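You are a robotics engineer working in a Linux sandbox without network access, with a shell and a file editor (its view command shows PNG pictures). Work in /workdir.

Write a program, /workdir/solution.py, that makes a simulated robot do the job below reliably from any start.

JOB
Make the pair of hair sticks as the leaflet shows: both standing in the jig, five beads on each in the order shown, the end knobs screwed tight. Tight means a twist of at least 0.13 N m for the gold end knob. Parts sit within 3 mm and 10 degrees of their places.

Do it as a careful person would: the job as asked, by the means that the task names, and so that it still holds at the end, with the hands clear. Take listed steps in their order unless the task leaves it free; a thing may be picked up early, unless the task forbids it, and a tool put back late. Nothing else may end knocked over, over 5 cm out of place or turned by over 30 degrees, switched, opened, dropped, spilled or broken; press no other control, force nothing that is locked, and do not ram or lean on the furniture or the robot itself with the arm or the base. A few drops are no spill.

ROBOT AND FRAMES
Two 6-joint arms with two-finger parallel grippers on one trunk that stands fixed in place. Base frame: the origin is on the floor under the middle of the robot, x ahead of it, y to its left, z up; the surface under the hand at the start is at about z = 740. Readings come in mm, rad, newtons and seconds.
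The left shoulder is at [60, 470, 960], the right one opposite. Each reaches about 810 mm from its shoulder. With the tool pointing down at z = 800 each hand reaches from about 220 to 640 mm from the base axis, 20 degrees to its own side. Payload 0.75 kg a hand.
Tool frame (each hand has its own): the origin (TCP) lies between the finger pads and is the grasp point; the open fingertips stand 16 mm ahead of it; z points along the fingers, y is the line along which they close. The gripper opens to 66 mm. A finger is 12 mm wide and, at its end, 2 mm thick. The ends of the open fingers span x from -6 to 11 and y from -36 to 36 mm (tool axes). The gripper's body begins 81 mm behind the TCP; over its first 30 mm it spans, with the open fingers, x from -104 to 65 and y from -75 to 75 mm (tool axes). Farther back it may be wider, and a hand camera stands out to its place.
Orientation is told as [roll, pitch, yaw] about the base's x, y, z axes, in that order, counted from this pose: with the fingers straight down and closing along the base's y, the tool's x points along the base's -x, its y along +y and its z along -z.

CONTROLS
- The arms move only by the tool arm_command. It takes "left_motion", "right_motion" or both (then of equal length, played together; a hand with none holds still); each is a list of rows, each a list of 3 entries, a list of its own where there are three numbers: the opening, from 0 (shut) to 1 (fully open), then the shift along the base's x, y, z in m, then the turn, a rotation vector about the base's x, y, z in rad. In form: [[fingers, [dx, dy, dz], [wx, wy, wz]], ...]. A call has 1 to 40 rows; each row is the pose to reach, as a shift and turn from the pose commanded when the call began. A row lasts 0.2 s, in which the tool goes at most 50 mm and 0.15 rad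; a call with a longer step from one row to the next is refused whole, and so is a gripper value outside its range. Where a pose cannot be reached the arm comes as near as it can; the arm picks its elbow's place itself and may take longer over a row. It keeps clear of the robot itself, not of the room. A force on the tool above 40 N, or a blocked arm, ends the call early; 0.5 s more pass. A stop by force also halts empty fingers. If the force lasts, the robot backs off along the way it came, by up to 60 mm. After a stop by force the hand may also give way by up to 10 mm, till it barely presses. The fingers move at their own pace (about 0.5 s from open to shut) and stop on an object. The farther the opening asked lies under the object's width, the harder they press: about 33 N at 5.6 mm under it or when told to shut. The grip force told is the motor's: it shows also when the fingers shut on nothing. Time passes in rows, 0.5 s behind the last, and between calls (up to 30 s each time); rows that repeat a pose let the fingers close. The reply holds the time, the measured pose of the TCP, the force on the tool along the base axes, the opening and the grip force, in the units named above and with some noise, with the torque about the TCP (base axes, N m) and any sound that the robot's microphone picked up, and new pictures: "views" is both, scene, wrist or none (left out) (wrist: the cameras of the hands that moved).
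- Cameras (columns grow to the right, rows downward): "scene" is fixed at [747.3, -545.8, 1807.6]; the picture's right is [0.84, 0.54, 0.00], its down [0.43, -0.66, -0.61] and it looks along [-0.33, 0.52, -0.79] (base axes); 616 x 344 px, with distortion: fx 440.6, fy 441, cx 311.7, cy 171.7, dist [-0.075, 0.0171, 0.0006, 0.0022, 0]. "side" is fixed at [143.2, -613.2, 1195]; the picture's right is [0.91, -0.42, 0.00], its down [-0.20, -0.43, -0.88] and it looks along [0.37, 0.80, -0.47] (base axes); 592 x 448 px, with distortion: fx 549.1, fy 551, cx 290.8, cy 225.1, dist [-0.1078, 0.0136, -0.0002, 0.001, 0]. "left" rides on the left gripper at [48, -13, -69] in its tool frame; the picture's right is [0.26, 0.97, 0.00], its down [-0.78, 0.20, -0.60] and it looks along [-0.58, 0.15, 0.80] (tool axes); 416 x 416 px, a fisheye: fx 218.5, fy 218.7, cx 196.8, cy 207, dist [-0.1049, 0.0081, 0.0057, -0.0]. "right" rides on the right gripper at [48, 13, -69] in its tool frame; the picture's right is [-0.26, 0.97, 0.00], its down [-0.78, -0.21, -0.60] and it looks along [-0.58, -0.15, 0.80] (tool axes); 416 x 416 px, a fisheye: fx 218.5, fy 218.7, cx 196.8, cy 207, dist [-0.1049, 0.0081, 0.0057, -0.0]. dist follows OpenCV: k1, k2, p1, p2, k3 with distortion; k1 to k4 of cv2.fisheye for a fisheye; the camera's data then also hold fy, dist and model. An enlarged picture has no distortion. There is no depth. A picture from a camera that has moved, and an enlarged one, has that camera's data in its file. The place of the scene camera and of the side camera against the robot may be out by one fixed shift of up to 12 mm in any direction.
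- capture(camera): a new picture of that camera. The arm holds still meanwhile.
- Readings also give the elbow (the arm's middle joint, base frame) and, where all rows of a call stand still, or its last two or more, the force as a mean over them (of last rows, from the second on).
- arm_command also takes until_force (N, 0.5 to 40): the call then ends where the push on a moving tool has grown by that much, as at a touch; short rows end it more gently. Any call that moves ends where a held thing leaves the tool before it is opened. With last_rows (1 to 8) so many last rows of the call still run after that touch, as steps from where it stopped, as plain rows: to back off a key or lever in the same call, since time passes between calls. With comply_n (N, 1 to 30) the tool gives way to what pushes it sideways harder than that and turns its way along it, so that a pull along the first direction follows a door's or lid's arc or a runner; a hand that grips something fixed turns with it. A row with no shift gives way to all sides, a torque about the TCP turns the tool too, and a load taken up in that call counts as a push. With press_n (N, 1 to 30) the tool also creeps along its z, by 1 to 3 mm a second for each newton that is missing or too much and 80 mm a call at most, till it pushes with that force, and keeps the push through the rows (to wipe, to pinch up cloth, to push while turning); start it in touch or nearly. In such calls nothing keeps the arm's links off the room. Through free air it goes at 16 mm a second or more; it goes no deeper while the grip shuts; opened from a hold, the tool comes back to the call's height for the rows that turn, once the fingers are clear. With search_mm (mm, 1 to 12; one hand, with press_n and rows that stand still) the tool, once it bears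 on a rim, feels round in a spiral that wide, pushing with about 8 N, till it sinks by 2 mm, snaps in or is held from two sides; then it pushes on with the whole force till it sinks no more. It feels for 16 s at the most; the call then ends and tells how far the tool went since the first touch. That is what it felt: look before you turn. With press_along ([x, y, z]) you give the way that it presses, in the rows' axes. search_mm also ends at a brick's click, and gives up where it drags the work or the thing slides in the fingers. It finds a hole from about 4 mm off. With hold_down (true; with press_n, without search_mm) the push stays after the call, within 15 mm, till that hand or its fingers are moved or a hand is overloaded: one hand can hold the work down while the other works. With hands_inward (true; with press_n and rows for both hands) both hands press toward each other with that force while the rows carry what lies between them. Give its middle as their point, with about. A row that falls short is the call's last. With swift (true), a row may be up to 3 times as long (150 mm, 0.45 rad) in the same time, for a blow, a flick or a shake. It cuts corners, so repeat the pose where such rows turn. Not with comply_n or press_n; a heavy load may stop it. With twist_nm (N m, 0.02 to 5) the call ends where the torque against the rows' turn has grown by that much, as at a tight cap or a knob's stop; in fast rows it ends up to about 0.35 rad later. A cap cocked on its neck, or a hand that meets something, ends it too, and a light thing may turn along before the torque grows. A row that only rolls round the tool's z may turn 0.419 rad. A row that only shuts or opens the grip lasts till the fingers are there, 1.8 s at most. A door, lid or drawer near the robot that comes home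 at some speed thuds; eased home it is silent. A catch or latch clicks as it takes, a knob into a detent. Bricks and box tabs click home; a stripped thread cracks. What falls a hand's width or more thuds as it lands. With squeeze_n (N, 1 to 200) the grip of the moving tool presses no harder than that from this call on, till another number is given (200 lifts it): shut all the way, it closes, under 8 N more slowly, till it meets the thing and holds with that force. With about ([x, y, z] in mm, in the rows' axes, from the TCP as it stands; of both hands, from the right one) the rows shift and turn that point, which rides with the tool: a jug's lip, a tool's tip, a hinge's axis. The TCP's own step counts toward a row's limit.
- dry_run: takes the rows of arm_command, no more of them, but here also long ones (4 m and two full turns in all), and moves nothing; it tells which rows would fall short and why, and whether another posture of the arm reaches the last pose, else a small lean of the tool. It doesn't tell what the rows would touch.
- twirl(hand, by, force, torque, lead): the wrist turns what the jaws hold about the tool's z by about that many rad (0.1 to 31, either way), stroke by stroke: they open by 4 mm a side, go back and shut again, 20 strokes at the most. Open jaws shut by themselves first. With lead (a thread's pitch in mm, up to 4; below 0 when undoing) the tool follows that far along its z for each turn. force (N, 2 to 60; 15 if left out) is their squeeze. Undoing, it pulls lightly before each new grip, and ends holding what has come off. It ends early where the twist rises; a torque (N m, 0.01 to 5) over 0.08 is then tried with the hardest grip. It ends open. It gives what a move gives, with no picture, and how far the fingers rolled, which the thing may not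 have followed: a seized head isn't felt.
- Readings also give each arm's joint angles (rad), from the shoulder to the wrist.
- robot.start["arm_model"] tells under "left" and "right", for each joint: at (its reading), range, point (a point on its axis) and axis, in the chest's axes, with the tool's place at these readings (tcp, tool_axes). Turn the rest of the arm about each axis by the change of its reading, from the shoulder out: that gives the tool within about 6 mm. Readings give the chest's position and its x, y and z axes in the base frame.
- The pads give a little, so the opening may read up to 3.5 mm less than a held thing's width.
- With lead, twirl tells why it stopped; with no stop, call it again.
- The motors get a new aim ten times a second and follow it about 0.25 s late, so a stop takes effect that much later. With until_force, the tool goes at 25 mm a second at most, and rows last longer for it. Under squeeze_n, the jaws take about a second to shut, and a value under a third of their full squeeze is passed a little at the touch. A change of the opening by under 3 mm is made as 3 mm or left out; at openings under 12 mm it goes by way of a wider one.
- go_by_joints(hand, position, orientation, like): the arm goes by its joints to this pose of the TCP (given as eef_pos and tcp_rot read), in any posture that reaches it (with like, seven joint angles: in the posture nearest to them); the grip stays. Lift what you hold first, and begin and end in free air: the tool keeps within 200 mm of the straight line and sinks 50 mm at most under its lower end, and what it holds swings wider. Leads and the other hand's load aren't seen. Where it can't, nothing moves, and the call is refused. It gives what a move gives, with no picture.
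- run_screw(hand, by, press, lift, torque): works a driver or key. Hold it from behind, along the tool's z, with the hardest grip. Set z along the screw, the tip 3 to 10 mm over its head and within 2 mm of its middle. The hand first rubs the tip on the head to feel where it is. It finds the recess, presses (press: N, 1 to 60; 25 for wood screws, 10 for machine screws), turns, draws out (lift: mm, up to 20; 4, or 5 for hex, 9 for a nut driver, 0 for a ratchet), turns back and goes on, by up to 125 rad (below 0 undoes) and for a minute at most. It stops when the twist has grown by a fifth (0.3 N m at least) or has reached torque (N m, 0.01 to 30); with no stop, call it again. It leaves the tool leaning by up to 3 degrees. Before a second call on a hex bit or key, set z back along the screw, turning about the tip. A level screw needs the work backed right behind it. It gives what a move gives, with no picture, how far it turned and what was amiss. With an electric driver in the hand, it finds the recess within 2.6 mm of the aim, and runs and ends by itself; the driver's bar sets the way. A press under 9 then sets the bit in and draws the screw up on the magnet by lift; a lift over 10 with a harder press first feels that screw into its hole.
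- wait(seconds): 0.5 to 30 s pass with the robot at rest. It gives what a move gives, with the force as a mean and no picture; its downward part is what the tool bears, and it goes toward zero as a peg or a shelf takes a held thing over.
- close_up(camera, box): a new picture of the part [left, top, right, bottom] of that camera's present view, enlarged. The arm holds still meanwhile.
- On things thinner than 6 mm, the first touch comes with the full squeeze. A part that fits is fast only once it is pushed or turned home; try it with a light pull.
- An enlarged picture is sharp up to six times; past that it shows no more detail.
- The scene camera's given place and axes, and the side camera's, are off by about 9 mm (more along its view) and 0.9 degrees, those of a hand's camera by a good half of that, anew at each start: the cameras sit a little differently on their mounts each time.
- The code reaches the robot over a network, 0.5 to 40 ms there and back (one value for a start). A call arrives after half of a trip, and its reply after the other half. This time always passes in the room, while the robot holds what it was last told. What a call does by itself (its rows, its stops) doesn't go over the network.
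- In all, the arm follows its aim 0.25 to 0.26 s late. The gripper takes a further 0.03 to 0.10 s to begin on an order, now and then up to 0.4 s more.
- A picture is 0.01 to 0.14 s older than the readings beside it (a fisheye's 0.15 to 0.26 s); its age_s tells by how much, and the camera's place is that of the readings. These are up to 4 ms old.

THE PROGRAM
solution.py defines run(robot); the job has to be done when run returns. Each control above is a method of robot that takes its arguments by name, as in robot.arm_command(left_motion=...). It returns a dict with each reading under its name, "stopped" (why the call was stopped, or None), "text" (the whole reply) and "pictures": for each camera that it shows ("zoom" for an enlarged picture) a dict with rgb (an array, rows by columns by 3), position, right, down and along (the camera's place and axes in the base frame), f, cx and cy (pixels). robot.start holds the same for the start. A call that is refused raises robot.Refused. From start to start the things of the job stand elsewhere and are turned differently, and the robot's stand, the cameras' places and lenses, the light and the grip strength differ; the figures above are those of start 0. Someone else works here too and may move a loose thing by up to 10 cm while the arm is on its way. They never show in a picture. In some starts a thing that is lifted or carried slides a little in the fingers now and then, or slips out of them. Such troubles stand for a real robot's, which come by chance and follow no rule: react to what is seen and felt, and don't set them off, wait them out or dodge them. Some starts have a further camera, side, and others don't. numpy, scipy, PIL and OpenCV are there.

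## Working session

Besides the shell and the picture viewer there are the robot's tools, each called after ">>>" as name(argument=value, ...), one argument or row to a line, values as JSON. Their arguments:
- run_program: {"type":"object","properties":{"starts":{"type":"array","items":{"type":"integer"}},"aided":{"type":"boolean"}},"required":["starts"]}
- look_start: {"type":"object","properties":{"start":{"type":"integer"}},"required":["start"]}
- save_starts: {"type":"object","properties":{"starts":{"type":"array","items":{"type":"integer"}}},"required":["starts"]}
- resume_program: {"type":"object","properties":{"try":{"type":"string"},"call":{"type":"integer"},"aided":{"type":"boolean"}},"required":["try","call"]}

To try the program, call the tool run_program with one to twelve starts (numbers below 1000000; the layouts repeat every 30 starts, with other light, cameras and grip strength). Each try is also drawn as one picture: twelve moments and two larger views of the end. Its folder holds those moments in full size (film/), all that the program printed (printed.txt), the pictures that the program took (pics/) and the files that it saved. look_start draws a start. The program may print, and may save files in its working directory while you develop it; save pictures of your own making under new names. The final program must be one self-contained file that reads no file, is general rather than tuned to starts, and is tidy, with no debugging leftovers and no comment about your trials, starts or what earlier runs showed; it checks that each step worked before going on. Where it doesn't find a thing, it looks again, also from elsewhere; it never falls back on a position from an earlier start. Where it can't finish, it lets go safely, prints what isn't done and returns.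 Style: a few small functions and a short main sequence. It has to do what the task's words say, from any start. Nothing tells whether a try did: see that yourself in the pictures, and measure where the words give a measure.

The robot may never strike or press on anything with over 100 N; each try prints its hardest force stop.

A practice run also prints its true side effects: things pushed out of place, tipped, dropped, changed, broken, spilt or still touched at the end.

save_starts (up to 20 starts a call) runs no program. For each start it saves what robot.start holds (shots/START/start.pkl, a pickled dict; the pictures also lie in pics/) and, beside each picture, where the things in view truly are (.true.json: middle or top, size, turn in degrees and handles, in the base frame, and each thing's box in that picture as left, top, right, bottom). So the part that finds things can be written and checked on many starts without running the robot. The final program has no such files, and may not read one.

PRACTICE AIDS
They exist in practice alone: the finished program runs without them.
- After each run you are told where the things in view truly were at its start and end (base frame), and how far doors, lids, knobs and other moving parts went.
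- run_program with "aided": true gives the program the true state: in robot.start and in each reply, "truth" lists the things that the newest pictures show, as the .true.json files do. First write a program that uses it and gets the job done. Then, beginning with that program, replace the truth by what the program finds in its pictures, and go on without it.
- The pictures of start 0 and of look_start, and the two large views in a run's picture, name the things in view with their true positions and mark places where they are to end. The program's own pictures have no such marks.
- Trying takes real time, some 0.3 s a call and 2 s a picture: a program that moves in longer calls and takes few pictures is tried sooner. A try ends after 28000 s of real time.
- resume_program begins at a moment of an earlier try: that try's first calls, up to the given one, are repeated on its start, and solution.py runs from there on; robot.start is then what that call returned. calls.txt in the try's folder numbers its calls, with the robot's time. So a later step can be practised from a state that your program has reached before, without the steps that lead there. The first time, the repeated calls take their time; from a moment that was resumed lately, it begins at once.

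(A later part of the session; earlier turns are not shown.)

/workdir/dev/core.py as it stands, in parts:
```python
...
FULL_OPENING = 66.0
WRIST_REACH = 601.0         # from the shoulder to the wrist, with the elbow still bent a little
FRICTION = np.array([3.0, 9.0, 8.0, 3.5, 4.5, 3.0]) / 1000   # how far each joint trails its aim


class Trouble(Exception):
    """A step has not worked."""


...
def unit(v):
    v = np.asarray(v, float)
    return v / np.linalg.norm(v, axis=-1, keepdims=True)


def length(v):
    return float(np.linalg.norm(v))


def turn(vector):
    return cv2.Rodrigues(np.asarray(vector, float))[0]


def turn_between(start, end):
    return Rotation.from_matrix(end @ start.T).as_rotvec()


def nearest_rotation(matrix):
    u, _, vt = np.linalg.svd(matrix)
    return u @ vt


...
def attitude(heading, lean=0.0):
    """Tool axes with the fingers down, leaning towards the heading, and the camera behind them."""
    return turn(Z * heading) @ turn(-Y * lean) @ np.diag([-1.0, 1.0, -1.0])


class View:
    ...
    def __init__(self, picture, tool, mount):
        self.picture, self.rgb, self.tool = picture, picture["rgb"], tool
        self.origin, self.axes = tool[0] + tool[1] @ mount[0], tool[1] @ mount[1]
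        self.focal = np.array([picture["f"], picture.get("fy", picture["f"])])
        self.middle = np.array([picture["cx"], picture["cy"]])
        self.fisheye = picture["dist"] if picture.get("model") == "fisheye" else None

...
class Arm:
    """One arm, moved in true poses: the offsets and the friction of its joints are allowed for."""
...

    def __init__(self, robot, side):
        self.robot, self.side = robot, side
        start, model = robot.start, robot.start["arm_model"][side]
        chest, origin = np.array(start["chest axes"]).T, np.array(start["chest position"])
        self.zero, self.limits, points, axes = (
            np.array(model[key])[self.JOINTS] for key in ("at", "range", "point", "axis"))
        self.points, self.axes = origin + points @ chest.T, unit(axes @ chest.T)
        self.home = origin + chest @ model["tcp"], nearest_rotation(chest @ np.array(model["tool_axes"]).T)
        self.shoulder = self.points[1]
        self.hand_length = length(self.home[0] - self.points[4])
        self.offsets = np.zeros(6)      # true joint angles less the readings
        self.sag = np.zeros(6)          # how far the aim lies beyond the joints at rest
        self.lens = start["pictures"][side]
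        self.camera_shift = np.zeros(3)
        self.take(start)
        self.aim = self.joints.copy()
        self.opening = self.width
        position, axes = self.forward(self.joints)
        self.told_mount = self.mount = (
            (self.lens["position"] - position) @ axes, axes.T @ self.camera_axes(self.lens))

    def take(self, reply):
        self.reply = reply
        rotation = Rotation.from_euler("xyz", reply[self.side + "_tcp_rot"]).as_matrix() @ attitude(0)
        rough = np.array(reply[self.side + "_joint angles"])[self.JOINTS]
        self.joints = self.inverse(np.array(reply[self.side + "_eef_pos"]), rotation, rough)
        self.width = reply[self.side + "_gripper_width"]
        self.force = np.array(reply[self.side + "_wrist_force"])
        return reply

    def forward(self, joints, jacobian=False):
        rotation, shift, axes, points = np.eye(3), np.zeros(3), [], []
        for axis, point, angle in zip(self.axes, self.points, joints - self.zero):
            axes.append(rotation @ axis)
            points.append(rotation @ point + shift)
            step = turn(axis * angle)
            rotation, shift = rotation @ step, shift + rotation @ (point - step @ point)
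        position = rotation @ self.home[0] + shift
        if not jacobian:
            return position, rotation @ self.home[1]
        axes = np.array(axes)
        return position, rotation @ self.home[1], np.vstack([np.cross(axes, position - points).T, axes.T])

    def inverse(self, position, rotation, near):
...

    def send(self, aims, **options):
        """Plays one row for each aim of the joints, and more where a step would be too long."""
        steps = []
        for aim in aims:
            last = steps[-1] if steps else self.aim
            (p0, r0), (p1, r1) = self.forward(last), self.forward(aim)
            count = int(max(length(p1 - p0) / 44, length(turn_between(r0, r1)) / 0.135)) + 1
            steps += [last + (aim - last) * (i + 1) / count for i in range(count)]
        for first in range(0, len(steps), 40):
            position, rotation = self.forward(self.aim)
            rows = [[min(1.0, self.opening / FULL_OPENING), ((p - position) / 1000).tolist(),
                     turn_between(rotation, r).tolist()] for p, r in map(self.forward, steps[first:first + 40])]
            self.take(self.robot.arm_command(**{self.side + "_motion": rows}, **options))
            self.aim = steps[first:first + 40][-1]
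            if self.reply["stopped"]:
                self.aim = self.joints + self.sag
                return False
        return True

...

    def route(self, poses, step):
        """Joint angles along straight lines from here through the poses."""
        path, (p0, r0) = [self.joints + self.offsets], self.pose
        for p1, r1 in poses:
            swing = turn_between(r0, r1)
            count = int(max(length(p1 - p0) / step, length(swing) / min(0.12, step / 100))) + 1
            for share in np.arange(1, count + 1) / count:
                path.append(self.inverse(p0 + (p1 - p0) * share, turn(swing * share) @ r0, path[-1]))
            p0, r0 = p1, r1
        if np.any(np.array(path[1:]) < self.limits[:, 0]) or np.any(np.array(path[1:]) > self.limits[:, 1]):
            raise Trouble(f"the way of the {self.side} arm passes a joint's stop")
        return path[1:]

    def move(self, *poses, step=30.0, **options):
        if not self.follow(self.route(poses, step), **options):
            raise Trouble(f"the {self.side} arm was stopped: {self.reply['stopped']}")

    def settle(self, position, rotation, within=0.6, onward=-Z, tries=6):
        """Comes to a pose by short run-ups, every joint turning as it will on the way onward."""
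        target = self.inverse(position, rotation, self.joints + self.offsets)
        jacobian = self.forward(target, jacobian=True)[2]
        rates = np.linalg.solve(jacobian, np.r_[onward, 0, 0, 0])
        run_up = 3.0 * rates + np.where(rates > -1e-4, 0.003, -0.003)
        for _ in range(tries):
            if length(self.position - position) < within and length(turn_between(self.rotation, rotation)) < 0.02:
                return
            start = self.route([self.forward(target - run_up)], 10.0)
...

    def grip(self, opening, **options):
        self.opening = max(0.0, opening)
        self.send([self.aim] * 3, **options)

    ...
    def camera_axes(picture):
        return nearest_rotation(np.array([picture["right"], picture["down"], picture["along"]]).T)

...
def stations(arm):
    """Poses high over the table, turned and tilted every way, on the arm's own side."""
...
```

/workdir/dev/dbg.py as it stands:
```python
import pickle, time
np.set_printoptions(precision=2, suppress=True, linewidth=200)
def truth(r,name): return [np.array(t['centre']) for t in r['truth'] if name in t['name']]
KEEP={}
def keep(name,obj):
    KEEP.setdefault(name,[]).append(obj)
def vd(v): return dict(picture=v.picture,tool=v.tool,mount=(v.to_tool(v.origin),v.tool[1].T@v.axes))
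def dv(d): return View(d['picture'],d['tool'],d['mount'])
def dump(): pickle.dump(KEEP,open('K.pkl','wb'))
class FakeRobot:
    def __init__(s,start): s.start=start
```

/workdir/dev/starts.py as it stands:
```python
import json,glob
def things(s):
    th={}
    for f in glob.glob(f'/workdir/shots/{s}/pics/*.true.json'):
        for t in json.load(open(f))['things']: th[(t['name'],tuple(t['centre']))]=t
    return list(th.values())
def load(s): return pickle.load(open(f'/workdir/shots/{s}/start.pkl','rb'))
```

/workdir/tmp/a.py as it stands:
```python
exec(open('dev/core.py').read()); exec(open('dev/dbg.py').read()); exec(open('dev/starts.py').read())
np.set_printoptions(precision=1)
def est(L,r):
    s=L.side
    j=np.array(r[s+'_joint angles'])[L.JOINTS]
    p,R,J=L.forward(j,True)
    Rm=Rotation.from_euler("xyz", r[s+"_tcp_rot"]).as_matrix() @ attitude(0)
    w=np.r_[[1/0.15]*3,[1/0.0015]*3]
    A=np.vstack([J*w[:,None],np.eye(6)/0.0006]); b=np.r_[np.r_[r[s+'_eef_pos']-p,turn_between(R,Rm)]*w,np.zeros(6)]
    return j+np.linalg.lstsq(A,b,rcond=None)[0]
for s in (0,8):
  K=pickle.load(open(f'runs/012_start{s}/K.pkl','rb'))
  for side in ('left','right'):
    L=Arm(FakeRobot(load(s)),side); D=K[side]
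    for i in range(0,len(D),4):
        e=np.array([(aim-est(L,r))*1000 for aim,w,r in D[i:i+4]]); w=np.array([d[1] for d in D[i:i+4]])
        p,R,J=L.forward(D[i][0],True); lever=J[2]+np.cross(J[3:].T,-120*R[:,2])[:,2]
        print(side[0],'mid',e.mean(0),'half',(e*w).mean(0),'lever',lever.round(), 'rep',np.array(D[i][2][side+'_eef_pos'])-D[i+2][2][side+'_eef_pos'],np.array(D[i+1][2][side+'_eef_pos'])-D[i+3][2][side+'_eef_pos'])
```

```bash
cd /workdir && cat >> tmp/a.py <<'E'
print()
for s in (0,8):
  K=pickle.load(open(f'runs/012_start{s}/K.pkl','rb'))
  for side in ('left','right'):
    L=Arm(FakeRobot(load(s)),side); D=K[side]
    print(side, L.position, load(s)[side+'_tcp_rot'], load(s)[side+'_wrist_force'])
    for i in range(0,len(D),4):
        q=np.mean([est(L,r) for aim,w,r in D[i:i+4]],0); p,R=L.forward(q); pa,Ra=L.forward(D[i][0])
        print(side[0],pa,'d',pa-p,'tool',(pa-p)@R,'rot',turn_between(R,Ra)*1000,'tool',turn_between(R,Ra)@R*1000)
E
python3 tmp/a.py | tail -57
```

```text
left [ 342.6  290.9 1055.9] [0.005, 0.011, 0.0] [0.4, 0.6, 0.7]
l [350. 330. 950.] d [ 1.8 -0.5  1.4] tool [-1.8 -0.5 -1.4] rot [ 0.9 -4.1  0.6] tool [-0.9 -4.1 -0.6]
l [400. 300. 850.] d [ 3.4 -1.7  3.2] tool [-2.   3.2 -3.3] rot [  5.2 -29.1   1.5] tool [-29.4   3.2  -1.5]
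l [300. 400. 860.] d [ 3.4 -0.5 -1.3] tool [-3.1  0.5  2. ] rot [ 9.2 -3.   3. ] tool [-10.1  -0.1  -1. ]
l [500. 330. 850.] d [ 4.6 -1.3  7.2] tool [-5.3  0.1 -6.7] rot [  3.9 -17.4   0.6] tool [ -8.8 -15.5   0.3]
l [560. 300. 860.] d [ 4.1 -1.7 10.1] tool [-6.6 -0.5 -8.8] rot [  0.4 -17.    5.6] tool [ -6.6 -16.1  -4.1]
l [464. 100. 960.] d [ 1.5 -1.  11.1] tool [-5.3  0.2 -9.9] rot [ -5.6 -18.8   2.4] tool [ -9.  -17.6   0.8]
l [464.  42. 955.] d [ 1.1 -1.1 13.2] tool [ -5.7  -0.  -11.9] rot [ -7.6 -18.1   1.8] tool [ -7.8 -18.    0.9]
l [500.  60. 990.] d [ 1.1 -0.5 14. ] tool [ -7.5   0.3 -11.9] rot [ -8.6 -20.3   4.6] tool [ -7.9 -21.   -0.9]
l [440. 100. 980.] d [ 0.1 -0.6 11.6] tool [ -0.3  -0.5 -11.6] rot [ -6.2 -17.9   1.3] tool [ -6.8 -17.7  -1.3]
l [360.  60. 900.] d [ 2.5 -2.8  9.2] tool [-5.4  0.1 -8.3] rot [ -7.9 -14.3   3.1] tool [ -6.8 -15.   -1.8]
l [330. 100. 860.] d [ 2.4 -3.1  7.3] tool [-3.8 -0.1 -7.3] rot [ -5.7 -13.4   1.5] tool [ -7.  -12.8  -1.5]
l [400. 150. 950.] d [ 1.5 -1.7  5.5] tool [-5.5 -1.1 -2. ] rot [-10.9  -2.6   6.1] tool [  1.2  -5.7 -11.3]
l [330. 330. 950.] d [ 1.6 -0.7  0.9] tool [-1.3 -1.2 -0.9] rot [-5.   1.7 -0.5] tool [4.3 3.1 0.5]
right [ 352.1  -36.7 1022.3] [-0.012, 0.009, 0.003] [-0.3, 0.1, 1.2]
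r [ 350. -330.  950.] d [ 2.1  1.5 -5.7] tool [-2.1  1.4  5.7] rot [-12.1  -1.   -1.6] tool [12.1 -1.   1.6]
r [ 400. -300.  850.] d [ 3.6  2.5 -3.8] tool [-2.7 -3.5  3.6] rot [ -7.6 -41.1  -2.6] tool [41.6  4.7  2.6]
r [ 300. -400.  860.] d [ 3.2  1.4 -8.4] tool [-1.8  0.2  8.9] rot [-21.3  -6.7  -5. ] tool [22.8 -0.1  0.5]
r [ 500. -330.  850.] d [4.2 1.9 0.1] tool [-4.6  0.6  0.3] rot [-16.3 -18.3  -2.6] tool [ 21.1 -12.6   0.5]
r [ 560. -300.  860.] d [5.1 1.7 3. ] tool [-5.9  0.1 -1.7] rot [-15.6 -21.4  -5.4] tool [ 21.9 -15.9  -0.1]
r [ 464. -100.  960.] d [1.8 1.4 4.2] tool [-3.5 -0.1 -3.2] rot [ -4.1 -27.   -9. ] tool [ 23.2 -16.9   1.1]
r [464. -42. 955.] d [1.2 1.9 6.7] tool [-4.2  0.6 -5.6] rot [  0.4 -29.8  -6.2] tool [ 21.9 -21.1  -1.4]
r [500. -60. 990.] d [1.1 1.  7.1] tool [-4.6  0.2 -5.6] rot [ -0.7 -26.1 -10.5] tool [ 20.2 -19.6   0.9]
r [ 440. -100.  980.] d [1.  1.2 4.4] tool [-1.5  0.4 -4.4] rot [ -1.8 -27.8  -2.8] tool [ 19.3 -20.1   2.8]
r [360. -60. 900.] d [2.3 3.5 2.3] tool [-4.6  0.4 -1.5] rot [ -0.1 -29.   -4. ] tool [ 23.1 -17.9  -0.5]
r [ 330. -100.  860.] d [2.5 3.4 0.1] tool [-4.2  0.2 -0.2] rot [ -1.9 -22.9   0.1] tool [ 19.1 -12.7  -0.1]
r [ 400. -150.  950.] d [ 1.2  2.  -1.4] tool [0.  1.5 2.2] rot [  2.8  -6.  -17. ] tool [12.8 -6.5 11.2]
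r [ 330. -330.  950.] d [ 1.8  1.2 -6.5] tool [-1.3  1.6  6.5] rot [-6.4  3.8 -1.1] tool [7.2 1.7 1.1]
left [ 404.6  428.5 1104.9] [0.002, 0.01, -0.002] [-0.3, -0.9, 0.0]
l [350. 330. 950.] d [ 3.2 -0.8  0.7] tool [-3.2 -0.8 -0.7] rot [-6.5 -2.5 -1.5] tool [ 6.5 -2.5  1.5]
l [400. 300. 850.] d [ 4.9 -1.5  2.7] tool [-1.9  4.7 -2.8] rot [  6.8 -22.2  -1.1] tool [-22.6   5.2   1.1]
l [300. 400. 860.] d [ 4.2 -0.8 -2.1] tool [-3.8  0.5  2.9] rot [ 1.1 -1.7 -1.3] tool [-1.3 -1.3  1.6]
l [500. 330. 850.] d [ 6.  -1.5  6.4] tool [-6.7  0.4 -5.9] rot [ -2.5 -10.8  -0. ] tool [ -0.7 -11.    0.1]
l [560. 300. 860.] d [ 5.8 -1.6  9.1] tool [-8.   0.2 -7.5] rot [ -4.5 -14.9   1.1] tool [ -0.4 -15.5  -1. ]
l [464. 100. 960.] d [ 2.6 -1.3 10.5] tool [-6.   0.8 -9. ] rot [-10.7 -13.   -2.6] tool [ -0.1 -16.8   2.8]
l [464.  42. 955.] d [ 2.9 -1.8 13.1] tool [ -7.4   0.8 -11.3] rot [-12.7 -14.8  -1.6] tool [ -1.1 -19.4   2.1]
l [500.  60. 990.] d [ 2.4 -0.6 13.6] tool [ -8.2   1.1 -11. ] rot [-11.3 -16.5  -3.7] tool [ -0.  -19.9   4.2]
l [440. 100. 980.] d [ 1.7 -0.1 10.6] tool [ -1.2   1.  -10.6] rot [-11.3 -11.7  -1.9] tool [  1.2 -16.2   1.9]
l [360.  60. 900.] d [ 3.  -2.9  8.2] tool [-5.6  0.6 -7.3] rot [-12.9  -5.    0.2] tool [  3.9 -13.2  -1. ]
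l [330. 100. 860.] d [ 3.8 -3.3  6.4] tool [-4.9  0.9 -6.5] rot [-9.  -8.9 -0.2] tool [ -1.3 -12.6   0.2]
l [400. 150. 950.] d [ 2.9 -1.5  4.8] tool [-5.7 -0.5 -0.5] rot [-12.8   0.2   0.4] tool [ 7.3 -3.6 -9.9]
l [330. 330. 950.] d [ 2.6 -0.8  0.2] tool [-2.2 -1.5 -0.2] rot [-11.3  -0.9   0.2] tool [11.   2.5 -0.2]
right [288.8  20.3 982.5] [-0.014, 0.007, 0.0] [-0.8, -0.5, 0.3]
r [ 350. -330.  950.] d [ 1.7  0.2 -6.6] tool [-1.7  0.1  6.6] rot [-15.3  -7.8  -3.5] tool [15.3 -7.8  3.5]
r [ 400. -300.  850.] d [ 3.6  1.1 -4.7] tool [-1.4 -3.7  4.5] rot [ -2.7 -44.9  -1.6] tool [44.9 -0.4  1.6]
r [ 300. -400.  860.] d [ 3.3  0.5 -9.2] tool [-1.5 -0.7  9.6] rot [-21.9  -9.5  -5.9] tool [24.5 -2.6  1.1]
r [ 500. -330.  850.] d [ 4.2  1.3 -0.5] tool [-4.4  0.   0.8] rot [-21.1 -23.9  -3.4] tool [ 27.4 -16.6   0.7]
r [ 560. -300.  860.] d [4.3 1.3 2.1] tool [-4.8 -0.  -1. ] rot [-16.  -27.1  -4.9] tool [ 23.7 -21.1  -1. ]
r [ 464. -100.  960.] d [1.1 1.  3.2] tool [-2.5  0.1 -2.6] rot [ -3.3 -30.8  -8.8] tool [ 25.  -20.3   0.2]
r [464. -42. 955.] d [1.  1.  5.5] tool [-3.1  0.1 -4.7] rot [  1.8 -32.1 -10.6] tool [ 24.1 -23.6   2.5]
r [500. -60. 990.] d [0.8 0.1 6.4] tool [-3.5 -0.3 -5.4] rot [  1.5 -32.3 -13.1] tool [ 23.5 -25.7   2.1]
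r [ 440. -100.  980.] d [0.4 0.4 3.4] tool [-0.4  0.1 -3.4] rot [ -2.3 -34.8   0.2] tool [ 24.2 -25.2  -0.2]
r [360. -60. 900.] d [1.6 2.1 1.4] tool [-2.9  0.1 -0.9] rot [  0.9 -29.6  -4.1] tool [ 23.  -19.1  -0.5]
r [ 330. -100.  860.] d [ 2.8  3.3 -0.9] tool [-4.3 -0.2  0.8] rot [ -0.4 -28.4  -0.8] tool [ 22.5 -17.3   0.8]
r [ 400. -150.  950.] d [ 1.1  1.  -2.4] tool [1.  0.6 2.6] rot [  1.1  -8.8 -18.6] tool [15.6 -8.7 10.4]
r [ 330. -330.  950.] d [ 1.6  0.6 -7.1] tool [-1.4  1.   7.1] rot [-9.8 -0.2  0.4] tool [ 9.3 -3.1 -0.4]
```

```bash
cd /workdir && cat > tmp/a.py <<'E'
exec(open('dev/core.py').read()); exec(open('dev/dbg.py').read()); exec(open('dev/starts.py').read())
np.set_printoptions(precision=1)
def est(L,r):
    s=L.side
    j=np.array(r[s+'_joint angles'])[L.JOINTS]
    p,R,J=L.forward(j,True)
    Rm=Rotation.from_euler("xyz", r[s+"_tcp_rot"]).as_matrix() @ attitude(0)
    w=np.r_[[1/0.15]*3,[1/0.0015]*3]
    A=np.vstack([J*w[:,None],np.eye(6)/0.0006]); b=np.r_[np.r_[r[s+'_eef_pos']-p,turn_between(R,Rm)]*w,np.zeros(6)]
    return j+np.linalg.lstsq(A,b,rcond=None)[0]
def lev(L,q,back=120):
    p,R,J=L.forward(q,True); return J[2]+np.cross(J[3:].T,-back*R[:,2])[:,2]
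for s in (0,8):
  K=pickle.load(open(f'runs/012_start{s}/K.pkl','rb'))
  for side in ('left','right'):
    L=Arm(FakeRobot(load(s)),side); D=K[side]
    A=[];b=[]
    for i in range(0,len(D),4):
        q=np.mean([est(L,r) for aim,w,r in D[i:i+4]],0); p,R,J=L.forward(q,True); pa,Ra=L.forward(D[i][0])
        l=lev(L,q); w=np.r_[1,1,1,[300]*3]
        # aim - meas = J*droopcomp - c
        M=np.c_[-np.eye(6),J[:,1]*-l[1]*1e-6,J[:,2]*-l[2]*1e-6,(J[:,4]*-l[4]+J[:,3]*-l[3])*1e-6]
        A.append(M*w[:,None]); b.append(np.r_[pa-p,turn_between(R,Ra)]*w)
    A=np.vstack(A);b=np.hstack(b); x=np.linalg.lstsq(A,b,rcond=None)[0]
    q=est(L,load(s)); p,R,J=L.forward(q,True); l=lev(L,q)
    pred=J[:,1]*-l[1]*1e-6*x[6]+J[:,2]*-l[2]*1e-6*x[7]
    print(side,'c',x[:3],x[3:6]*1000,'k',x[6:],'rms',np.sqrt(((A@x-b).reshape(-1,6)**2).mean(0)),'pred c',pred[:3],pred[3:]*1000, 'rot0',turn_between(L.rotation,attitude(0))*1000)
    print('   ',np.linalg.solve(J,x[:6])*1000,l)
E
python3 tmp/a.py
```

```text
left c [-1.3  0.8  4.4] [-11.3  -4.6  -2.4] k [-55.5  -1.7  78.1] rms [0.5 0.3 0.2 1.  1.9 0.5] pred c [-1.4  0.9  6.4] [-10.2 -16.2   0. ] rot0 [ -5. -11.   0.]
    [ -4.  -11.9  -1.3   7.    3.3  -6.6] [  -0.  -335.9 -299.     0.2    0.9   -0. ]
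right c [-2.  -1.8 11.8] [20.5  1.4  5.2] k [-60.8   4.8 121.2] rms [0.6 0.5 0.3 0.9 3.2 1.2] pred c [-1.2 -1.8 16.3] [ 25.3 -17.   -0. ] rot0 [12.  -9.  -3.1]
    [ -3.5 -22.   -1.1  12.9   6.9  -6. ] [   0.  -524.3 -292.1    0.     1.3    0. ]
left c [-2.4  0.7  5. ] [-7.  -8.9  1. ] k [-53.7  -4.7  35.8] rms [0.4 0.3 0.2 1.4 1.4 0.4] pred c [-2.5  0.3  6.9] [ -2.4 -20.   -0. ] rot0 [ -2. -10.   2.]
    [ -4.5 -12.5  -2.1   5.9   4.9  -2.7] [  -0.  -348.4 -295.9   -0.2    0.9    0. ]
right c [-1.4 -0.7 13.2] [21.5  4.7  5.7] k [-60.9   0.3 121.8] rms [0.5 0.4 0.4 1.1 3.1 1.5] pred c [-0.3 -0.7 17.9] [ 29.9 -13.9  -0. ] rot0 [14. -7. -0.]
    [ -3.  -20.   -8.   13.4  10.4  -6.9] [   0.  -543.  -295.8    0.1    1.3    0. ]
```

```bash
cd /workdir && python3 - <<'E'
import re
s=open('dev/core.py').read()
s=s.replace('''FRICTION = np.array([3.0, 9.0, 8.0, 3.5, 4.5, 3.0]) / 1000   # how far each joint trails its aim
''','''FRICTION = np.array([2.2, 4.0, 7.5, 2.7, 4.0, 3.3]) / 1000   # how far each joint trails its aim
SHOULDER_FRICTION, SHOULDER_DROOP = 33e-6, 58e-6             # for each mm that the hand is held out
''')
a=s.index('    def __init__(self, robot, side):'); b=s.index('    def forward(self, joints')
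s=s[:a]+'''    def __init__(self, robot, side):
        self.robot, self.side = robot, side
        start, model = robot.start, robot.start["arm_model"][side]
        chest, origin = np.array(start["chest axes"]).T, np.array(start["chest position"])
        self.zero, self.limits, points, axes = (
            np.array(model[key])[self.JOINTS] for key in ("at", "range", "point", "axis"))
        self.points, self.axes = origin + points @ chest.T, unit(axes @ chest.T)
        self.home = origin + chest @ model["tcp"], nearest_rotation(chest @ np.array(model["tool_axes"]).T)
        self.shoulder = self.points[1]
        self.hand_length = length(self.home[0] - self.points[4])
        self.offsets = np.zeros(6)      # true joint angles less the readings
        self.trim = np.zeros(6)         # shift and turn that the aim needs beyond friction and droop
        self.ways = np.zeros(6)         # the way that each joint last turned
        self.lens = start["pictures"][side]
        self.camera_shift = np.zeros(3)
        self.take(start)
        self.aim = self.aim_for(self.joints, 0.6 * np.eye(6)[1])
        self.opening = self.width
        position, axes = self.forward(self.joints)
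        self.told_mount = self.mount = (
            (self.lens["position"] - position) @ axes, axes.T @ self.camera_axes(self.lens))

    def take(self, reply):
        """Notes a reply; the coarse joint readings are refined by the tool's reading."""
        self.reply = reply
        rough = np.array(reply[self.side + "_joint angles"])[self.JOINTS]
        position, axes, jacobian = self.forward(rough, jacobian=True)
        read = Rotation.from_euler("xyz", reply[self.side + "_tcp_rot"]).as_matrix() @ attitude(0)
        miss = np.r_[reply[self.side + "_eef_pos"] - position, turn_between(axes, read)]
        weights = np.repeat([0.005, 0.4], 3)
        self.joints = rough + np.linalg.lstsq(np.vstack([jacobian * weights[:, None], np.eye(6)]),
                                              np.r_[miss * weights, np.zeros(6)], rcond=None)[0]
        self.width = reply[self.side + "_gripper_width"]
        self.force = np.array(reply[self.side + "_wrist_force"])
        return reply

'''+s[b:]
a=s.index('    def send(self, aims'); b=s.index('    def route(self, poses')
s=s[:a]+'''    def aim_for(self, joints, ways):
        """The pose to command so that joints that turn these ways come to these readings."""
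        position, axes = self.forward(joints)
        lever = length((position - 120 * axes[:, 2] - self.shoulder)[:2])
        lead = ways * FRICTION
        lead[1] += lever * (ways[1] * SHOULDER_FRICTION - SHOULDER_DROOP)
        position, axes = self.forward(joints + lead)
        return position + self.trim[:3], turn(self.trim[3:]) @ axes

    def send(self, aims, **options):
        """Plays one row for each aim, and more where a step would be too long."""
        steps = []
        for aim in aims:
            steps += between(steps[-1] if steps else self.aim, aim, 45.0, 0.14)
        for first in range(0, len(steps), 40):
            rows = [[min(1.0, self.opening / FULL_OPENING), ((position - self.aim[0]) / 1000).tolist(),
                     turn_between(self.aim[1], axes).tolist()] for position, axes in steps[first:first + 40]]
            self.take(self.robot.arm_command(**{self.side + "_motion": rows}, **options))
            self.aim = steps[first:first + 40][-1]
            if self.reply["stopped"]:
                self.aim = self.forward(self.joints)
                raise Trouble(f"the {self.side} arm was stopped: {self.reply['stopped']}")

    def follow(self, path, learn=0.7, **options):
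        """Leads the joints along a path of true angles, then eases off so that they stay there."""
        path, aims, ways = np.array(path) - self.offsets, [], np.zeros(6)
        for last, joints in zip([self.joints, *path], path):
            ways = np.clip(ways + (joints - last) / 0.001, -1, 1)
            aims.append(self.aim_for(joints, ways))
        self.send(aims + [aims[-1]] * 2 + [self.aim_for(path[-1], np.zeros(6))], **options)
        (wanted, wanted_axes), (position, axes) = self.forward(path[-1]), self.forward(self.joints)
        self.trim += learn * np.clip(np.r_[wanted - position, turn_between(axes, wanted_axes)],
                                     -TRIM_STEP, TRIM_STEP)

'''+s[b:]
a=s.index('    def route(self, poses'); b=s.index('    def grip(self')
s=s[:a]+'''    def route(self, poses, step):
        """Joint angles along straight lines from here through the poses."""
        path = [self.joints + self.offsets]
        for start, end in zip([self.pose, *poses], poses):
            for position, axes in between(start, end, step, min(0.12, step / 100)):
                path.append(self.inverse(position, axes, path[-1]))
        if np.any(np.array(path[1:]) < self.limits[:, 0]) or np.any(np.array(path[1:]) > self.limits[:, 1]):
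            raise Trouble(f"the way of the {self.side} arm passes a joint's stop")
        return path[1:]

    def move(self, *poses, step=30.0, **options):
        self.follow(self.route(poses, step), **options)

    def settle(self, position, rotation, within=0.5, onward=-Z, tries=6):
        """Comes to a pose by short run-ups, every joint turning as it will on the way onward."""
        target = self.inverse(position, rotation, self.joints + self.offsets)
        rates = np.linalg.solve(self.forward(target, jacobian=True)[2], np.r_[onward, 0, 0, 0])
        run_up = 4.0 * rates + np.where(rates > -1e-4, 0.004, -0.004)
        for _ in range(tries):
            miss = self.position - position
            if length(np.cross(miss, onward)) < within and abs(miss @ onward) < 3 * within:
                return
            self.follow(self.route([self.forward(target - run_up)], 10.0)
                        + [target - run_up * share for share in (1, 0.5, 0)])

'''+s[b:]
s=s.replace('''def nearest_rotation''','''def between(start, end, step, angle):
    """Evenly spaced poses from one pose to another, the first left out."""
    shift, swing = end[0] - start[0], turn_between(start[1], end[1])
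    count = int(max(length(shift) / step, length(swing) / angle)) + 1
    return [(start[0] + shift * share, turn(swing * share) @ start[1]) for share in np.arange(1, count + 1) / count]


def nearest_rotation''')
s=s.replace('''

class Trouble''','''TRIM_STEP = np.repeat([4.0, 0.02], 3)


class Trouble''',1)
open('dev/core.py','w').write(s)
E
cat > dev/e8.py <<'E'
def run(robot):
    L=Arm(robot,'left'); Rr=Arm(robot,'right'); np.set_printoptions(precision=1)
    Rr.move(stations(Rr)[0]); print(Rr.position-stations(Rr)[0][0])
    out=open('log.txt','w')
    A=L
    poses=[(400,300,850,-1.5,0.0),(464,100,960,-0.75,0.35),(540,300,800,-0.3,0.25),(464,42,955,-0.8,0.35),(330,100,790,-0.9,0.3),(500,60,970,-0.7,0.5),(330,100,790,-0.9,0.3),(440,100,980,-0.7,0.0),(330,100,790,-0.9,0.3),(364,100,960,-0.9,0.3)]
    for x,y,z,h,l in poses*2:
        p=np.array([x,y,z]); R=attitude(h,l)
        A.move((A.position*[1,1,0]+Z*max(900,A.position[2]),A.rotation),(p*[1,1,0]+Z*max(900,z+30),R),(p+15*Z,R))
        print('first',A.position-p-15*Z,turn_between(R,A.rotation)*1000,'trim',A.trim[:3],A.trim[3:]*1000,file=out)
        for i in range(6):
            A.settle(p,R,tries=1); e=A.position-p; print('   ',e,end='',file=out)
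            if length(e[:2])<0.5 and abs(e[2])<1.5: break
        print(file=out); print('  down',end='',file=out)
        for k in (3,6,9,15):
            A.move((p-k*Z,R),step=2,learn=0); print('   ',A.position-p+k*Z,end='',file=out)
        print(file=out)
    out.close()
E
cat dev/core.py dev/dbg.py dev/e8.py > solution.py
```

```text
(no output)
```

>>> run_program(
  starts=[3],
  aided=true,
)

```text
start 3: the program ran to its end; ended at 403 s after 201 calls; force stops 0; side effects: none; picture: runs/013_start3/film.png
truly, at the start (base frame, mm): brown hair stick middle [338.0, 302.0, 764.0], turned 0.0 degrees; gold spacer bead middle [381.0, -224.0, 748.0], turned -89.0 degrees; pink barrel bead middle [329.0, -134.0, 751.0], turned -89.0 degrees; white pearl bead middle [432.0, -269.0, 752.0], turned -89.0 degrees; teal faceted bead middle [380.0, -179.0, 751.0], turned -89.0 degrees; purple drum bead middle [332.0, -272.0, 749.0], turned -89.0 degrees; brown hair stick middle [386.0, 302.0, 764.0], turned 0.0 degrees; gold spacer bead middle [429.0, -131.0, 748.0], turned -89.0 degrees; pink barrel bead middle [382.0, -270.0, 751.0], turned -89.0 degrees; white pearl bead middle [330.0, -180.0, 752.0], turned -89.0 degrees; teal faceted bead middle [331.0, -226.0, 751.0], turned -89.0 degrees; purple drum bead middle [430.0, -177.0, 749.0], turned -89.0 degrees; gold end knob middle [496.0, 321.0, 757.0], turned -91.0 degrees; gold end knob middle [535.0, 240.0, 748.0], turned -22.0 degrees; orange barrel bead middle [379.0, -133.0, 751.0], turned -89.0 degrees; bead tray middle [380.0, -201.0, 744.0], turned -89.0 degrees
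truly, at the end (base frame, mm): brown hair stick middle [338.0, 302.0, 764.0], turned 0.0 degrees; gold spacer bead middle [381.0, -224.0, 748.0], turned -89.0 degrees; pink barrel bead middle [329.0, -134.0, 751.0], turned -89.0 degrees; white pearl bead middle [432.0, -269.0, 752.0], turned -89.0 degrees; teal faceted bead middle [380.0, -179.0, 751.0], turned -89.0 degrees; purple drum bead middle [332.0, -272.0, 749.0], turned -89.0 degrees; brown hair stick middle [386.0, 302.0, 764.0], turned 0.0 degrees; gold spacer bead middle [429.0, -131.0, 748.0], turned -89.0 degrees; pink barrel bead middle [382.0, -270.0, 751.0], turned -89.0 degrees; white pearl bead middle [330.0, -180.0, 752.0], turned -89.0 degrees; teal faceted bead middle [331.0, -226.0, 751.0], turned -89.0 degrees; purple drum bead middle [430.0, -177.0, 749.0], turned -89.0 degrees; gold end knob middle [496.0, 321.0, 757.0], turned -91.0 degrees; gold end knob middle [535.0, 240.0, 748.0], turned -22.0 degrees; green faceted bead middle [431.0, -223.0, 751.0], turned -89.0 degrees; bead tray middle [380.0, -201.0, 744.0], turned -89.0 degrees
[-1.1  2.2  1. ]
```

```bash
cd /workdir && cat runs/013_start3/log.txt
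```

```text
first [0.1 0.7 0.5] [-6.8  6.5  2.6] trim [-0.  -0.5 -0.4] [ 4.7 -4.5 -1.8]
    [-1.3 -0.6  0.4]    [ 0.4 -0.3  2.5]    [ 0.  -0.7  0.4]    [-0.9  0.3  0.4]    [-0.3 -0.8 -2.3]    [-0.2  2.4 -0.4]
  down    [ 1.1 -0.3 -0.3]    [ 0.6 -0.1 -1.1]    [ 1.  -0.6  1.6]    [ 0.4 -1.   0.3]
first [1.  1.1 1.8] [ 2.4 -5.4 -8.1] trim [ 0.8 -1.6 -2.4] [ 2.9 -4.3  3.3]
    [ 0.9 -1.5 -2. ]    [-1.7  1.8  0.6]    [ 0.7 -0.2  0.9]    [-1.4 -1.  -1. ]    [ 1.6 -1.9 -1.4]    [ 0.8  1.9 -2.2]
  down    [-1.   0.2 -2.6]    [-0.5  0.4  0.8]    [-1.4  0.2  1. ]    [-0.3  0.2  1.1]
first [ 0.8 -0.9  4.5] [-3.4 -5.4  3.3] trim [-0.4 -0.3 -1.6] [ 2.2 -1.3 -0.7]
    [-1.8 -1.1  2. ]    [-0.7 -1.1 -0.5]    [-0.2  0.5 -0. ]    [-1.1 -0.   0.4]    [-0.9  0.3 -1.1]    [ 0.9  1.5 -1.5]
  down    [ 1.   0.8 -1.4]    [ 2.2 -0.9  2.2]    [ 0.7 -0.5  1.4]    [-0.5  0.1  0.2]
first [ 0.5  2.5 -1.1] [ 5.8  4.9 -4.2] trim [ 2.  -2.1 -0.4] [-0.2 -6.4  2.5]
    [ 0.3 -1.   1.3]    [ 0.8  0.3 -0.4]    [ 2.  -1.3 -0.6]    [-0.6  0.1 -3.1]    [-2.2 -1.2  1.6]    [ 1.3 -0.6  0.9]
  down    [ 0.5 -0.1  1.8]    [-0.1  1.4  1.2]    [0.  0.4 0.4]    [0.6 0.2 1.9]
first [0.3 3.7 3.7] [-1.5 -0.4  2.1] trim [ 0.6 -2.1 -2.9] [ 2.3 -3.8  2.3]
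    [-0.8 -1.6 -0.5]    [ 0.3 -0.3  0.1]
  down    [0.3 0.  0.1]    [ 0.4 -0.6 -0.6]    [ 0.2 -0.2 -0.2]    [-0.7  0.7 -1.3]
first [ 0.1 -1.7 -1. ] [ 2.3 -3.8 -3.5] trim [ 0.8  0.5 -1.9] [ 2.4 -1.7  1.5]
    [ 0.8  0.9 -0.1]    [-1.  -0.1 -2.9]    [-0.6 -0.4 -0.6]    [-0.3  0.3  2.3]    [ 1.   1.3 -1.6]    [ 1.2 -0.7  0.8]
  down    [-0.2 -0.4  2.2]    [-1.3  0.8 -0.5]    [0.1 0.1 2.3]    [-0.3  0.7  1.1]
first [ 1.7 -0.3  1.9] [-2.3 -1.6  6.1] trim [-1.1 -0.3 -1.8] [ 2.  -3.3 -1.2]
    [-1.9  0.3  0.3]    [-1.8 -0.4 -0.9]    [ 0.5  1.9 -0.7]    [ 0.3 -0.9  0.5]    [ 0.2 -0.1  1.3]
  down    [ 0.2 -0.5  0.1]    [ 0.2  0.5 -0.1]    [-0.2 -0.   0.1]    [-0.6 -0.2 -0.3]
first [1.2 0.3 6.9] [-13.1 -16.    5.5] trim [-0.1 -1.1 -5. ] [11.1  9.  -1.8]
    [-0.4 -1.6 -1.1]    [-0.  -0.6 -2.3]    [-1.1  1.2 -0.8]    [-0.2  1.2 -2.7]    [ 0.6 -1.6  2. ]    [ 1.  -1.4 -1.5]
  down    [-0.8  0.5  0.5]    [-0.4  1.   4.6]    [ 0.9  0.9 -0.4]    [0.  1.6 1.7]
first [-1.   0.   2.9] [-2.3  3.6 -3. ] trim [ 0.7  0.8 -2.6] [ 6.3 -4.8 -0.1]
    [-0.8  0.6 -0.5]    [ 0.8  2.5 -0.3]    [-1.  -0.3  2. ]    [-0.6  1.8 -1.9]    [ 0.7  0.1 -2. ]    [ 1.  -1.3  2.3]
  down    [-0.2  0.1  0.3]    [-0.2 -0.1 -0.1]    [ 0.1 -0.  -1.5]    [-0.9 -0.2 -1. ]
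first [2.2 0.4 1.2] [-4.1  0.  -0.5] trim [-0.9 -1.7 -3.2] [ 6.4 -2.7 -0.2]
    [-1.9 -1.7 -0.1]    [-1.   0.2 -1. ]    [ 0.4 -0.2 -0.8]
  down    [-1.   1.7 -1.4]    [-0.   0.3 -1.3]    [-0.1  1.  -0.5]    [0.8 0.4 1.5]
first [-0.9  1.1  0.4] [ 2.4  2.1 -1.4] trim [ 1.4 -1.3 -2.1] [ 5.2 -4.1 -1.5]
    [ 0.8 -1.3  0.3]    [-0.8 -0.1 -1. ]    [ 0.6 -0.6  0.4]    [-1.6  0.1 -0.1]    [ 1.4 -0.1 -1.3]    [-0.3 -0.9  0.8]
  down    [0.5 0.1 1.8]    [-0.5  0.9  0.5]    [0.8 0.4 1.3]    [0.3 0.  0.4]
first [-1.3 -0.7 -0.4] [-3.  -8.7 -7.2] trim [ 2.2  1.2 -1.3] [ 5.3 -3.1  1.8]
    [-0.1  1.   0.2]    [-0.2  0.1  0.8]
  down    [-2.   2.1 -3.3]    [0.2 0.5 0. ]    [ 0.9  0.5 -1.1]    [ 1.8 -0.6  3.5]
first [ 1.5 -0.4  1.5] [-3.4 -5.8  5.9] trim [ 1.4  0.7 -3.1] [ 5.9  0.3 -2.4]
    [-0.9  0.6 -1.1]    [ 0.4  0.7 -0.6]    [-0.3 -1.3  0.9]    [ 0.6  0.4 -1.3]    [-0.3 -0.5  0.6]    [-0.8 -0.3 -0.9]
  down    [ 1.1 -0.2 -1.2]    [ 0.7  0.3 -0.1]    [ 0.1 -0.2  0.3]    [ 0.   0.2 -0.2]
first [ 2.9  0.6 -2.3] [ 9.7  6.7 -2.2] trim [0.2 0.5 0.3] [-0.4 -5.9  2.3]
    [-1.1 -0.1  3.6]    [-0.3 -0.   0.9]
  down    [ 1.3  0.5 -1.2]    [ 0.8  0.  -0.2]    [ 0.4 -0.6 -1.1]    [-0.1  1.2 -3.3]
first [ 0.7  1.9 -0.3] [-2.  -0.3 -1. ] trim [ 0.7 -0.7 -2.6] [ 2.5 -2.7  4.7]
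    [ 0.  -0.  -2.5]    [-0.3  0.1  0.1]
  down    [-0.4  0.9 -0.6]    [ 0.7 -1.4  0.8]    [-0.1 -0.3 -0.2]    [ 0.1 -0.6  1.7]
first [0.6 0.2 0.3] [-3.7 -3.5 -0.4] trim [ 0.5 -0.8 -1.1] [ 2.1 -2.1 -1. ]
    [-2.3 -0.6 -1.5]    [-0.3 -2.8  1.3]    [1.2 0.  0.3]    [1.5 1.  2.2]    [-0.8 -0.6 -1.7]    [-0.6  0.8  0.2]
  down    [0.8 1.2 0.2]    [1.2 0.3 0.2]    [0.9 0.2 1.8]    [-0.3  1.8  0. ]
first [-1.   1.  -0.2] [3.5 2.3 3.7] trim [ 2.2 -0.  -1.6] [ 1.2 -7.3  0.9]
    [-0.5  0.1  0.2]    [ 2.4 -1.5  0.3]    [-1.1  1.3  0.8]    [-0.8  0.7 -1.9]    [ 0.3  1.7 -0.6]    [-0.1 -0.   0.4]
  down    [ 0.3 -1.4  1. ]    [ 0.  -0.2 -0.8]    [ 0.8 -1.8  1.8]    [ 0.5 -0.6 -0.3]
first [ 1.7 -1.4 12.5] [-18.7 -19.    4.5] trim [ 0.9 -0.7 -3.9] [11.6  8.5  0.3]
    [-0.2 -2.1 -2.9]    [0.2 0.3 2.5]    [-0.5  0.4 -1. ]    [ 1.  -1.3  1. ]    [ 0.2 -0.4 -2.1]    [-0.2  1.  -4. ]
  down    [-1.6  1.5  4.3]    [-0.  -0.1  5.3]    [-0.8  1.   1.4]    [-1.2  1.   2.3]
first [-1.5  1.7  4.4] [-2.4 -4.4 -2.9] trim [ 1.6 -0.5 -2.1] [ 2.3 -3.1  2.7]
    [-0.2  0.9 -1. ]    [-0.2 -1.7  1.2]    [ 0.3 -0.7  0.7]    [ 0.9  1.1 -1.3]    [-1.   0.6 -0.6]    [ 1.7 -0.3 -0.2]
  down    [-1.1  0.2  1.9]    [-1.4  0.   1.5]    [-1.5 -0.   0.1]    [-1.1  0.1  1. ]
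first [-0.9  2.7 -0.1] [ 2.   0.5 -0.6] trim [ 1.1 -2.2 -1.2] [ 2.5 -4.5  1. ]
    [-0.9 -1.9  1.4]    [-1.  -1.6 -1.1]    [ 1.4 -1.5 -0.6]    [-0.5  0.9 -0.6]    [-0.7 -0.2  2.7]    [ 2.3  0.5 -0.8]
  down    [-0.   0.6  0. ]    [-1.1 -0.2  0.2]    [-1.7  0.7 -3. ]    [-1.6  0.7  1. ]
```

```bash
cd /workdir && cat > dev/e8.py <<'E'
def runA(A,p,R,out):
    target=A.inverse(p,R,A.joints)
    rates=np.linalg.solve(A.forward(target,True)[2],np.r_[-Z,0,0,0]); d=np.where(rates>-1e-4,1.,-1.); d[1]=1
    back=d*np.array([.015,.025,.025,.025,.025,.02])
    for i in range(6):
        A.follow([target-back*k for k in (.5,1,1,.8,.6,.4,.2,0)],learn=max(1/(i+1),0.4)); print('   ',A.position-p,end='',file=out)
def runB(A,p,R,out,S,b):
    for i in range(6):
        J=A.forward(A.joints,True)[2]; e=p-A.position
        dq=np.zeros(6); dq[S]=np.linalg.solve(J[:2,S],e[:2]); q=A.joints+dq
        back=np.zeros(6); back[S]=b
        A.follow([q-back*k for k in (1,1,.66,.33,0)],learn=0)
        err=np.zeros(6); err[S]=(q-A.joints)[S]; A.trim+=max(1/(i+1),0.4)*J@err
        print('   ',A.position-p,end='',file=out)
def run(robot):
    L=Arm(robot,'left'); Rr=Arm(robot,'right'); np.set_printoptions(precision=1)
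    Rr.move(stations(Rr)[0])
    out=open('log.txt','w')
    A=L
    poses=[(464,100,960,-0.75,0.35),(464,42,955,-0.8,0.35),(330,100,790,-0.9,0.3),(500,60,970,-0.7,0.5),(364,100,960,-0.9,0.3)]
    for mode in 'ABC':
      for x,y,z,h,l in poses:
        p=np.array([x,y,z]); R=attitude(h,l)
        A.move((A.position*[1,1,0]+Z*max(900,A.position[2]),A.rotation),(p*[1,1,0]+Z*max(900,z+30),R),(p,R))
        print(mode,A.position-p,'|',end='',file=out)
        if mode=='A': runA(A,p,R,out)
        if mode=='B': runB(A,p,R,out,[0,4],[0.01,0.02])
        if mode=='C': runB(A,p,R,out,[3,4],[0.02,0.02])
        print(file=out); print('  down',end='',file=out); p0=A.position
        for k in range(4):
            q=A.joints.copy(); q[1]+=0.005
            A.follow([q],learn=0); print('   ',A.position-p0,end='',file=out)
        print(file=out)
    out.close()
E
cat dev/core.py dev/dbg.py dev/e8.py > solution.py
```

```text
(no output)
```

>>> run_program(
  starts=[3],
  aided=true,
)

```text
start 3: the program ran to its end; ended at 338 s after 166 calls; force stops 0; side effects: none; picture: runs/014_start3/film.png
truly, at the start (base frame, mm): brown hair stick middle [338.0, 302.0, 764.0], turned 0.0 degrees; gold spacer bead middle [381.0, -224.0, 748.0], turned -89.0 degrees; pink barrel bead middle [329.0, -134.0, 751.0], turned -89.0 degrees; white pearl bead middle [432.0, -269.0, 752.0], turned -89.0 degrees; teal faceted bead middle [380.0, -179.0, 751.0], turned -89.0 degrees; purple drum bead middle [332.0, -272.0, 749.0], turned -89.0 degrees; brown hair stick middle [386.0, 302.0, 764.0], turned 0.0 degrees; gold spacer bead middle [429.0, -131.0, 748.0], turned -89.0 degrees; pink barrel bead middle [382.0, -270.0, 751.0], turned -89.0 degrees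; white pearl bead middle [330.0, -180.0, 752.0], turned -89.0 degrees; teal faceted bead middle [331.0, -226.0, 751.0], turned -89.0 degrees; purple drum bead middle [430.0, -177.0, 749.0], turned -89.0 degrees; gold end knob middle [496.0, 321.0, 757.0], turned -91.0 degrees; gold end knob middle [535.0, 240.0, 748.0], turned -22.0 degrees; orange barrel bead middle [379.0, -133.0, 751.0], turned -89.0 degrees; bead tray middle [380.0, -201.0, 744.0], turned -89.0 degrees
truly, at the end (base frame, mm): brown hair stick middle [338.0, 302.0, 764.0], turned 0.0 degrees; gold spacer bead middle [381.0, -224.0, 748.0], turned -89.0 degrees; pink barrel bead middle [329.0, -134.0, 751.0], turned -89.0 degrees; white pearl bead middle [432.0, -269.0, 752.0], turned -89.0 degrees; teal faceted bead middle [380.0, -179.0, 751.0], turned -89.0 degrees; purple drum bead middle [332.0, -272.0, 749.0], turned -89.0 degrees; brown hair stick middle [386.0, 302.0, 764.0], turned 0.0 degrees; gold spacer bead middle [429.0, -131.0, 748.0], turned -89.0 degrees; pink barrel bead middle [382.0, -270.0, 751.0], turned -89.0 degrees; white pearl bead middle [330.0, -180.0, 752.0], turned -89.0 degrees; teal faceted bead middle [331.0, -226.0, 751.0], turned -89.0 degrees; purple drum bead middle [430.0, -177.0, 749.0], turned -89.0 degrees; gold end knob middle [496.0, 321.0, 757.0], turned -91.0 degrees; gold end knob middle [535.0, 240.0, 748.0], turned -22.0 degrees; green faceted bead middle [431.0, -223.0, 751.0], turned -89.0 degrees; bead tray middle [380.0, -201.0, 744.0], turned -89.0 degrees
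```

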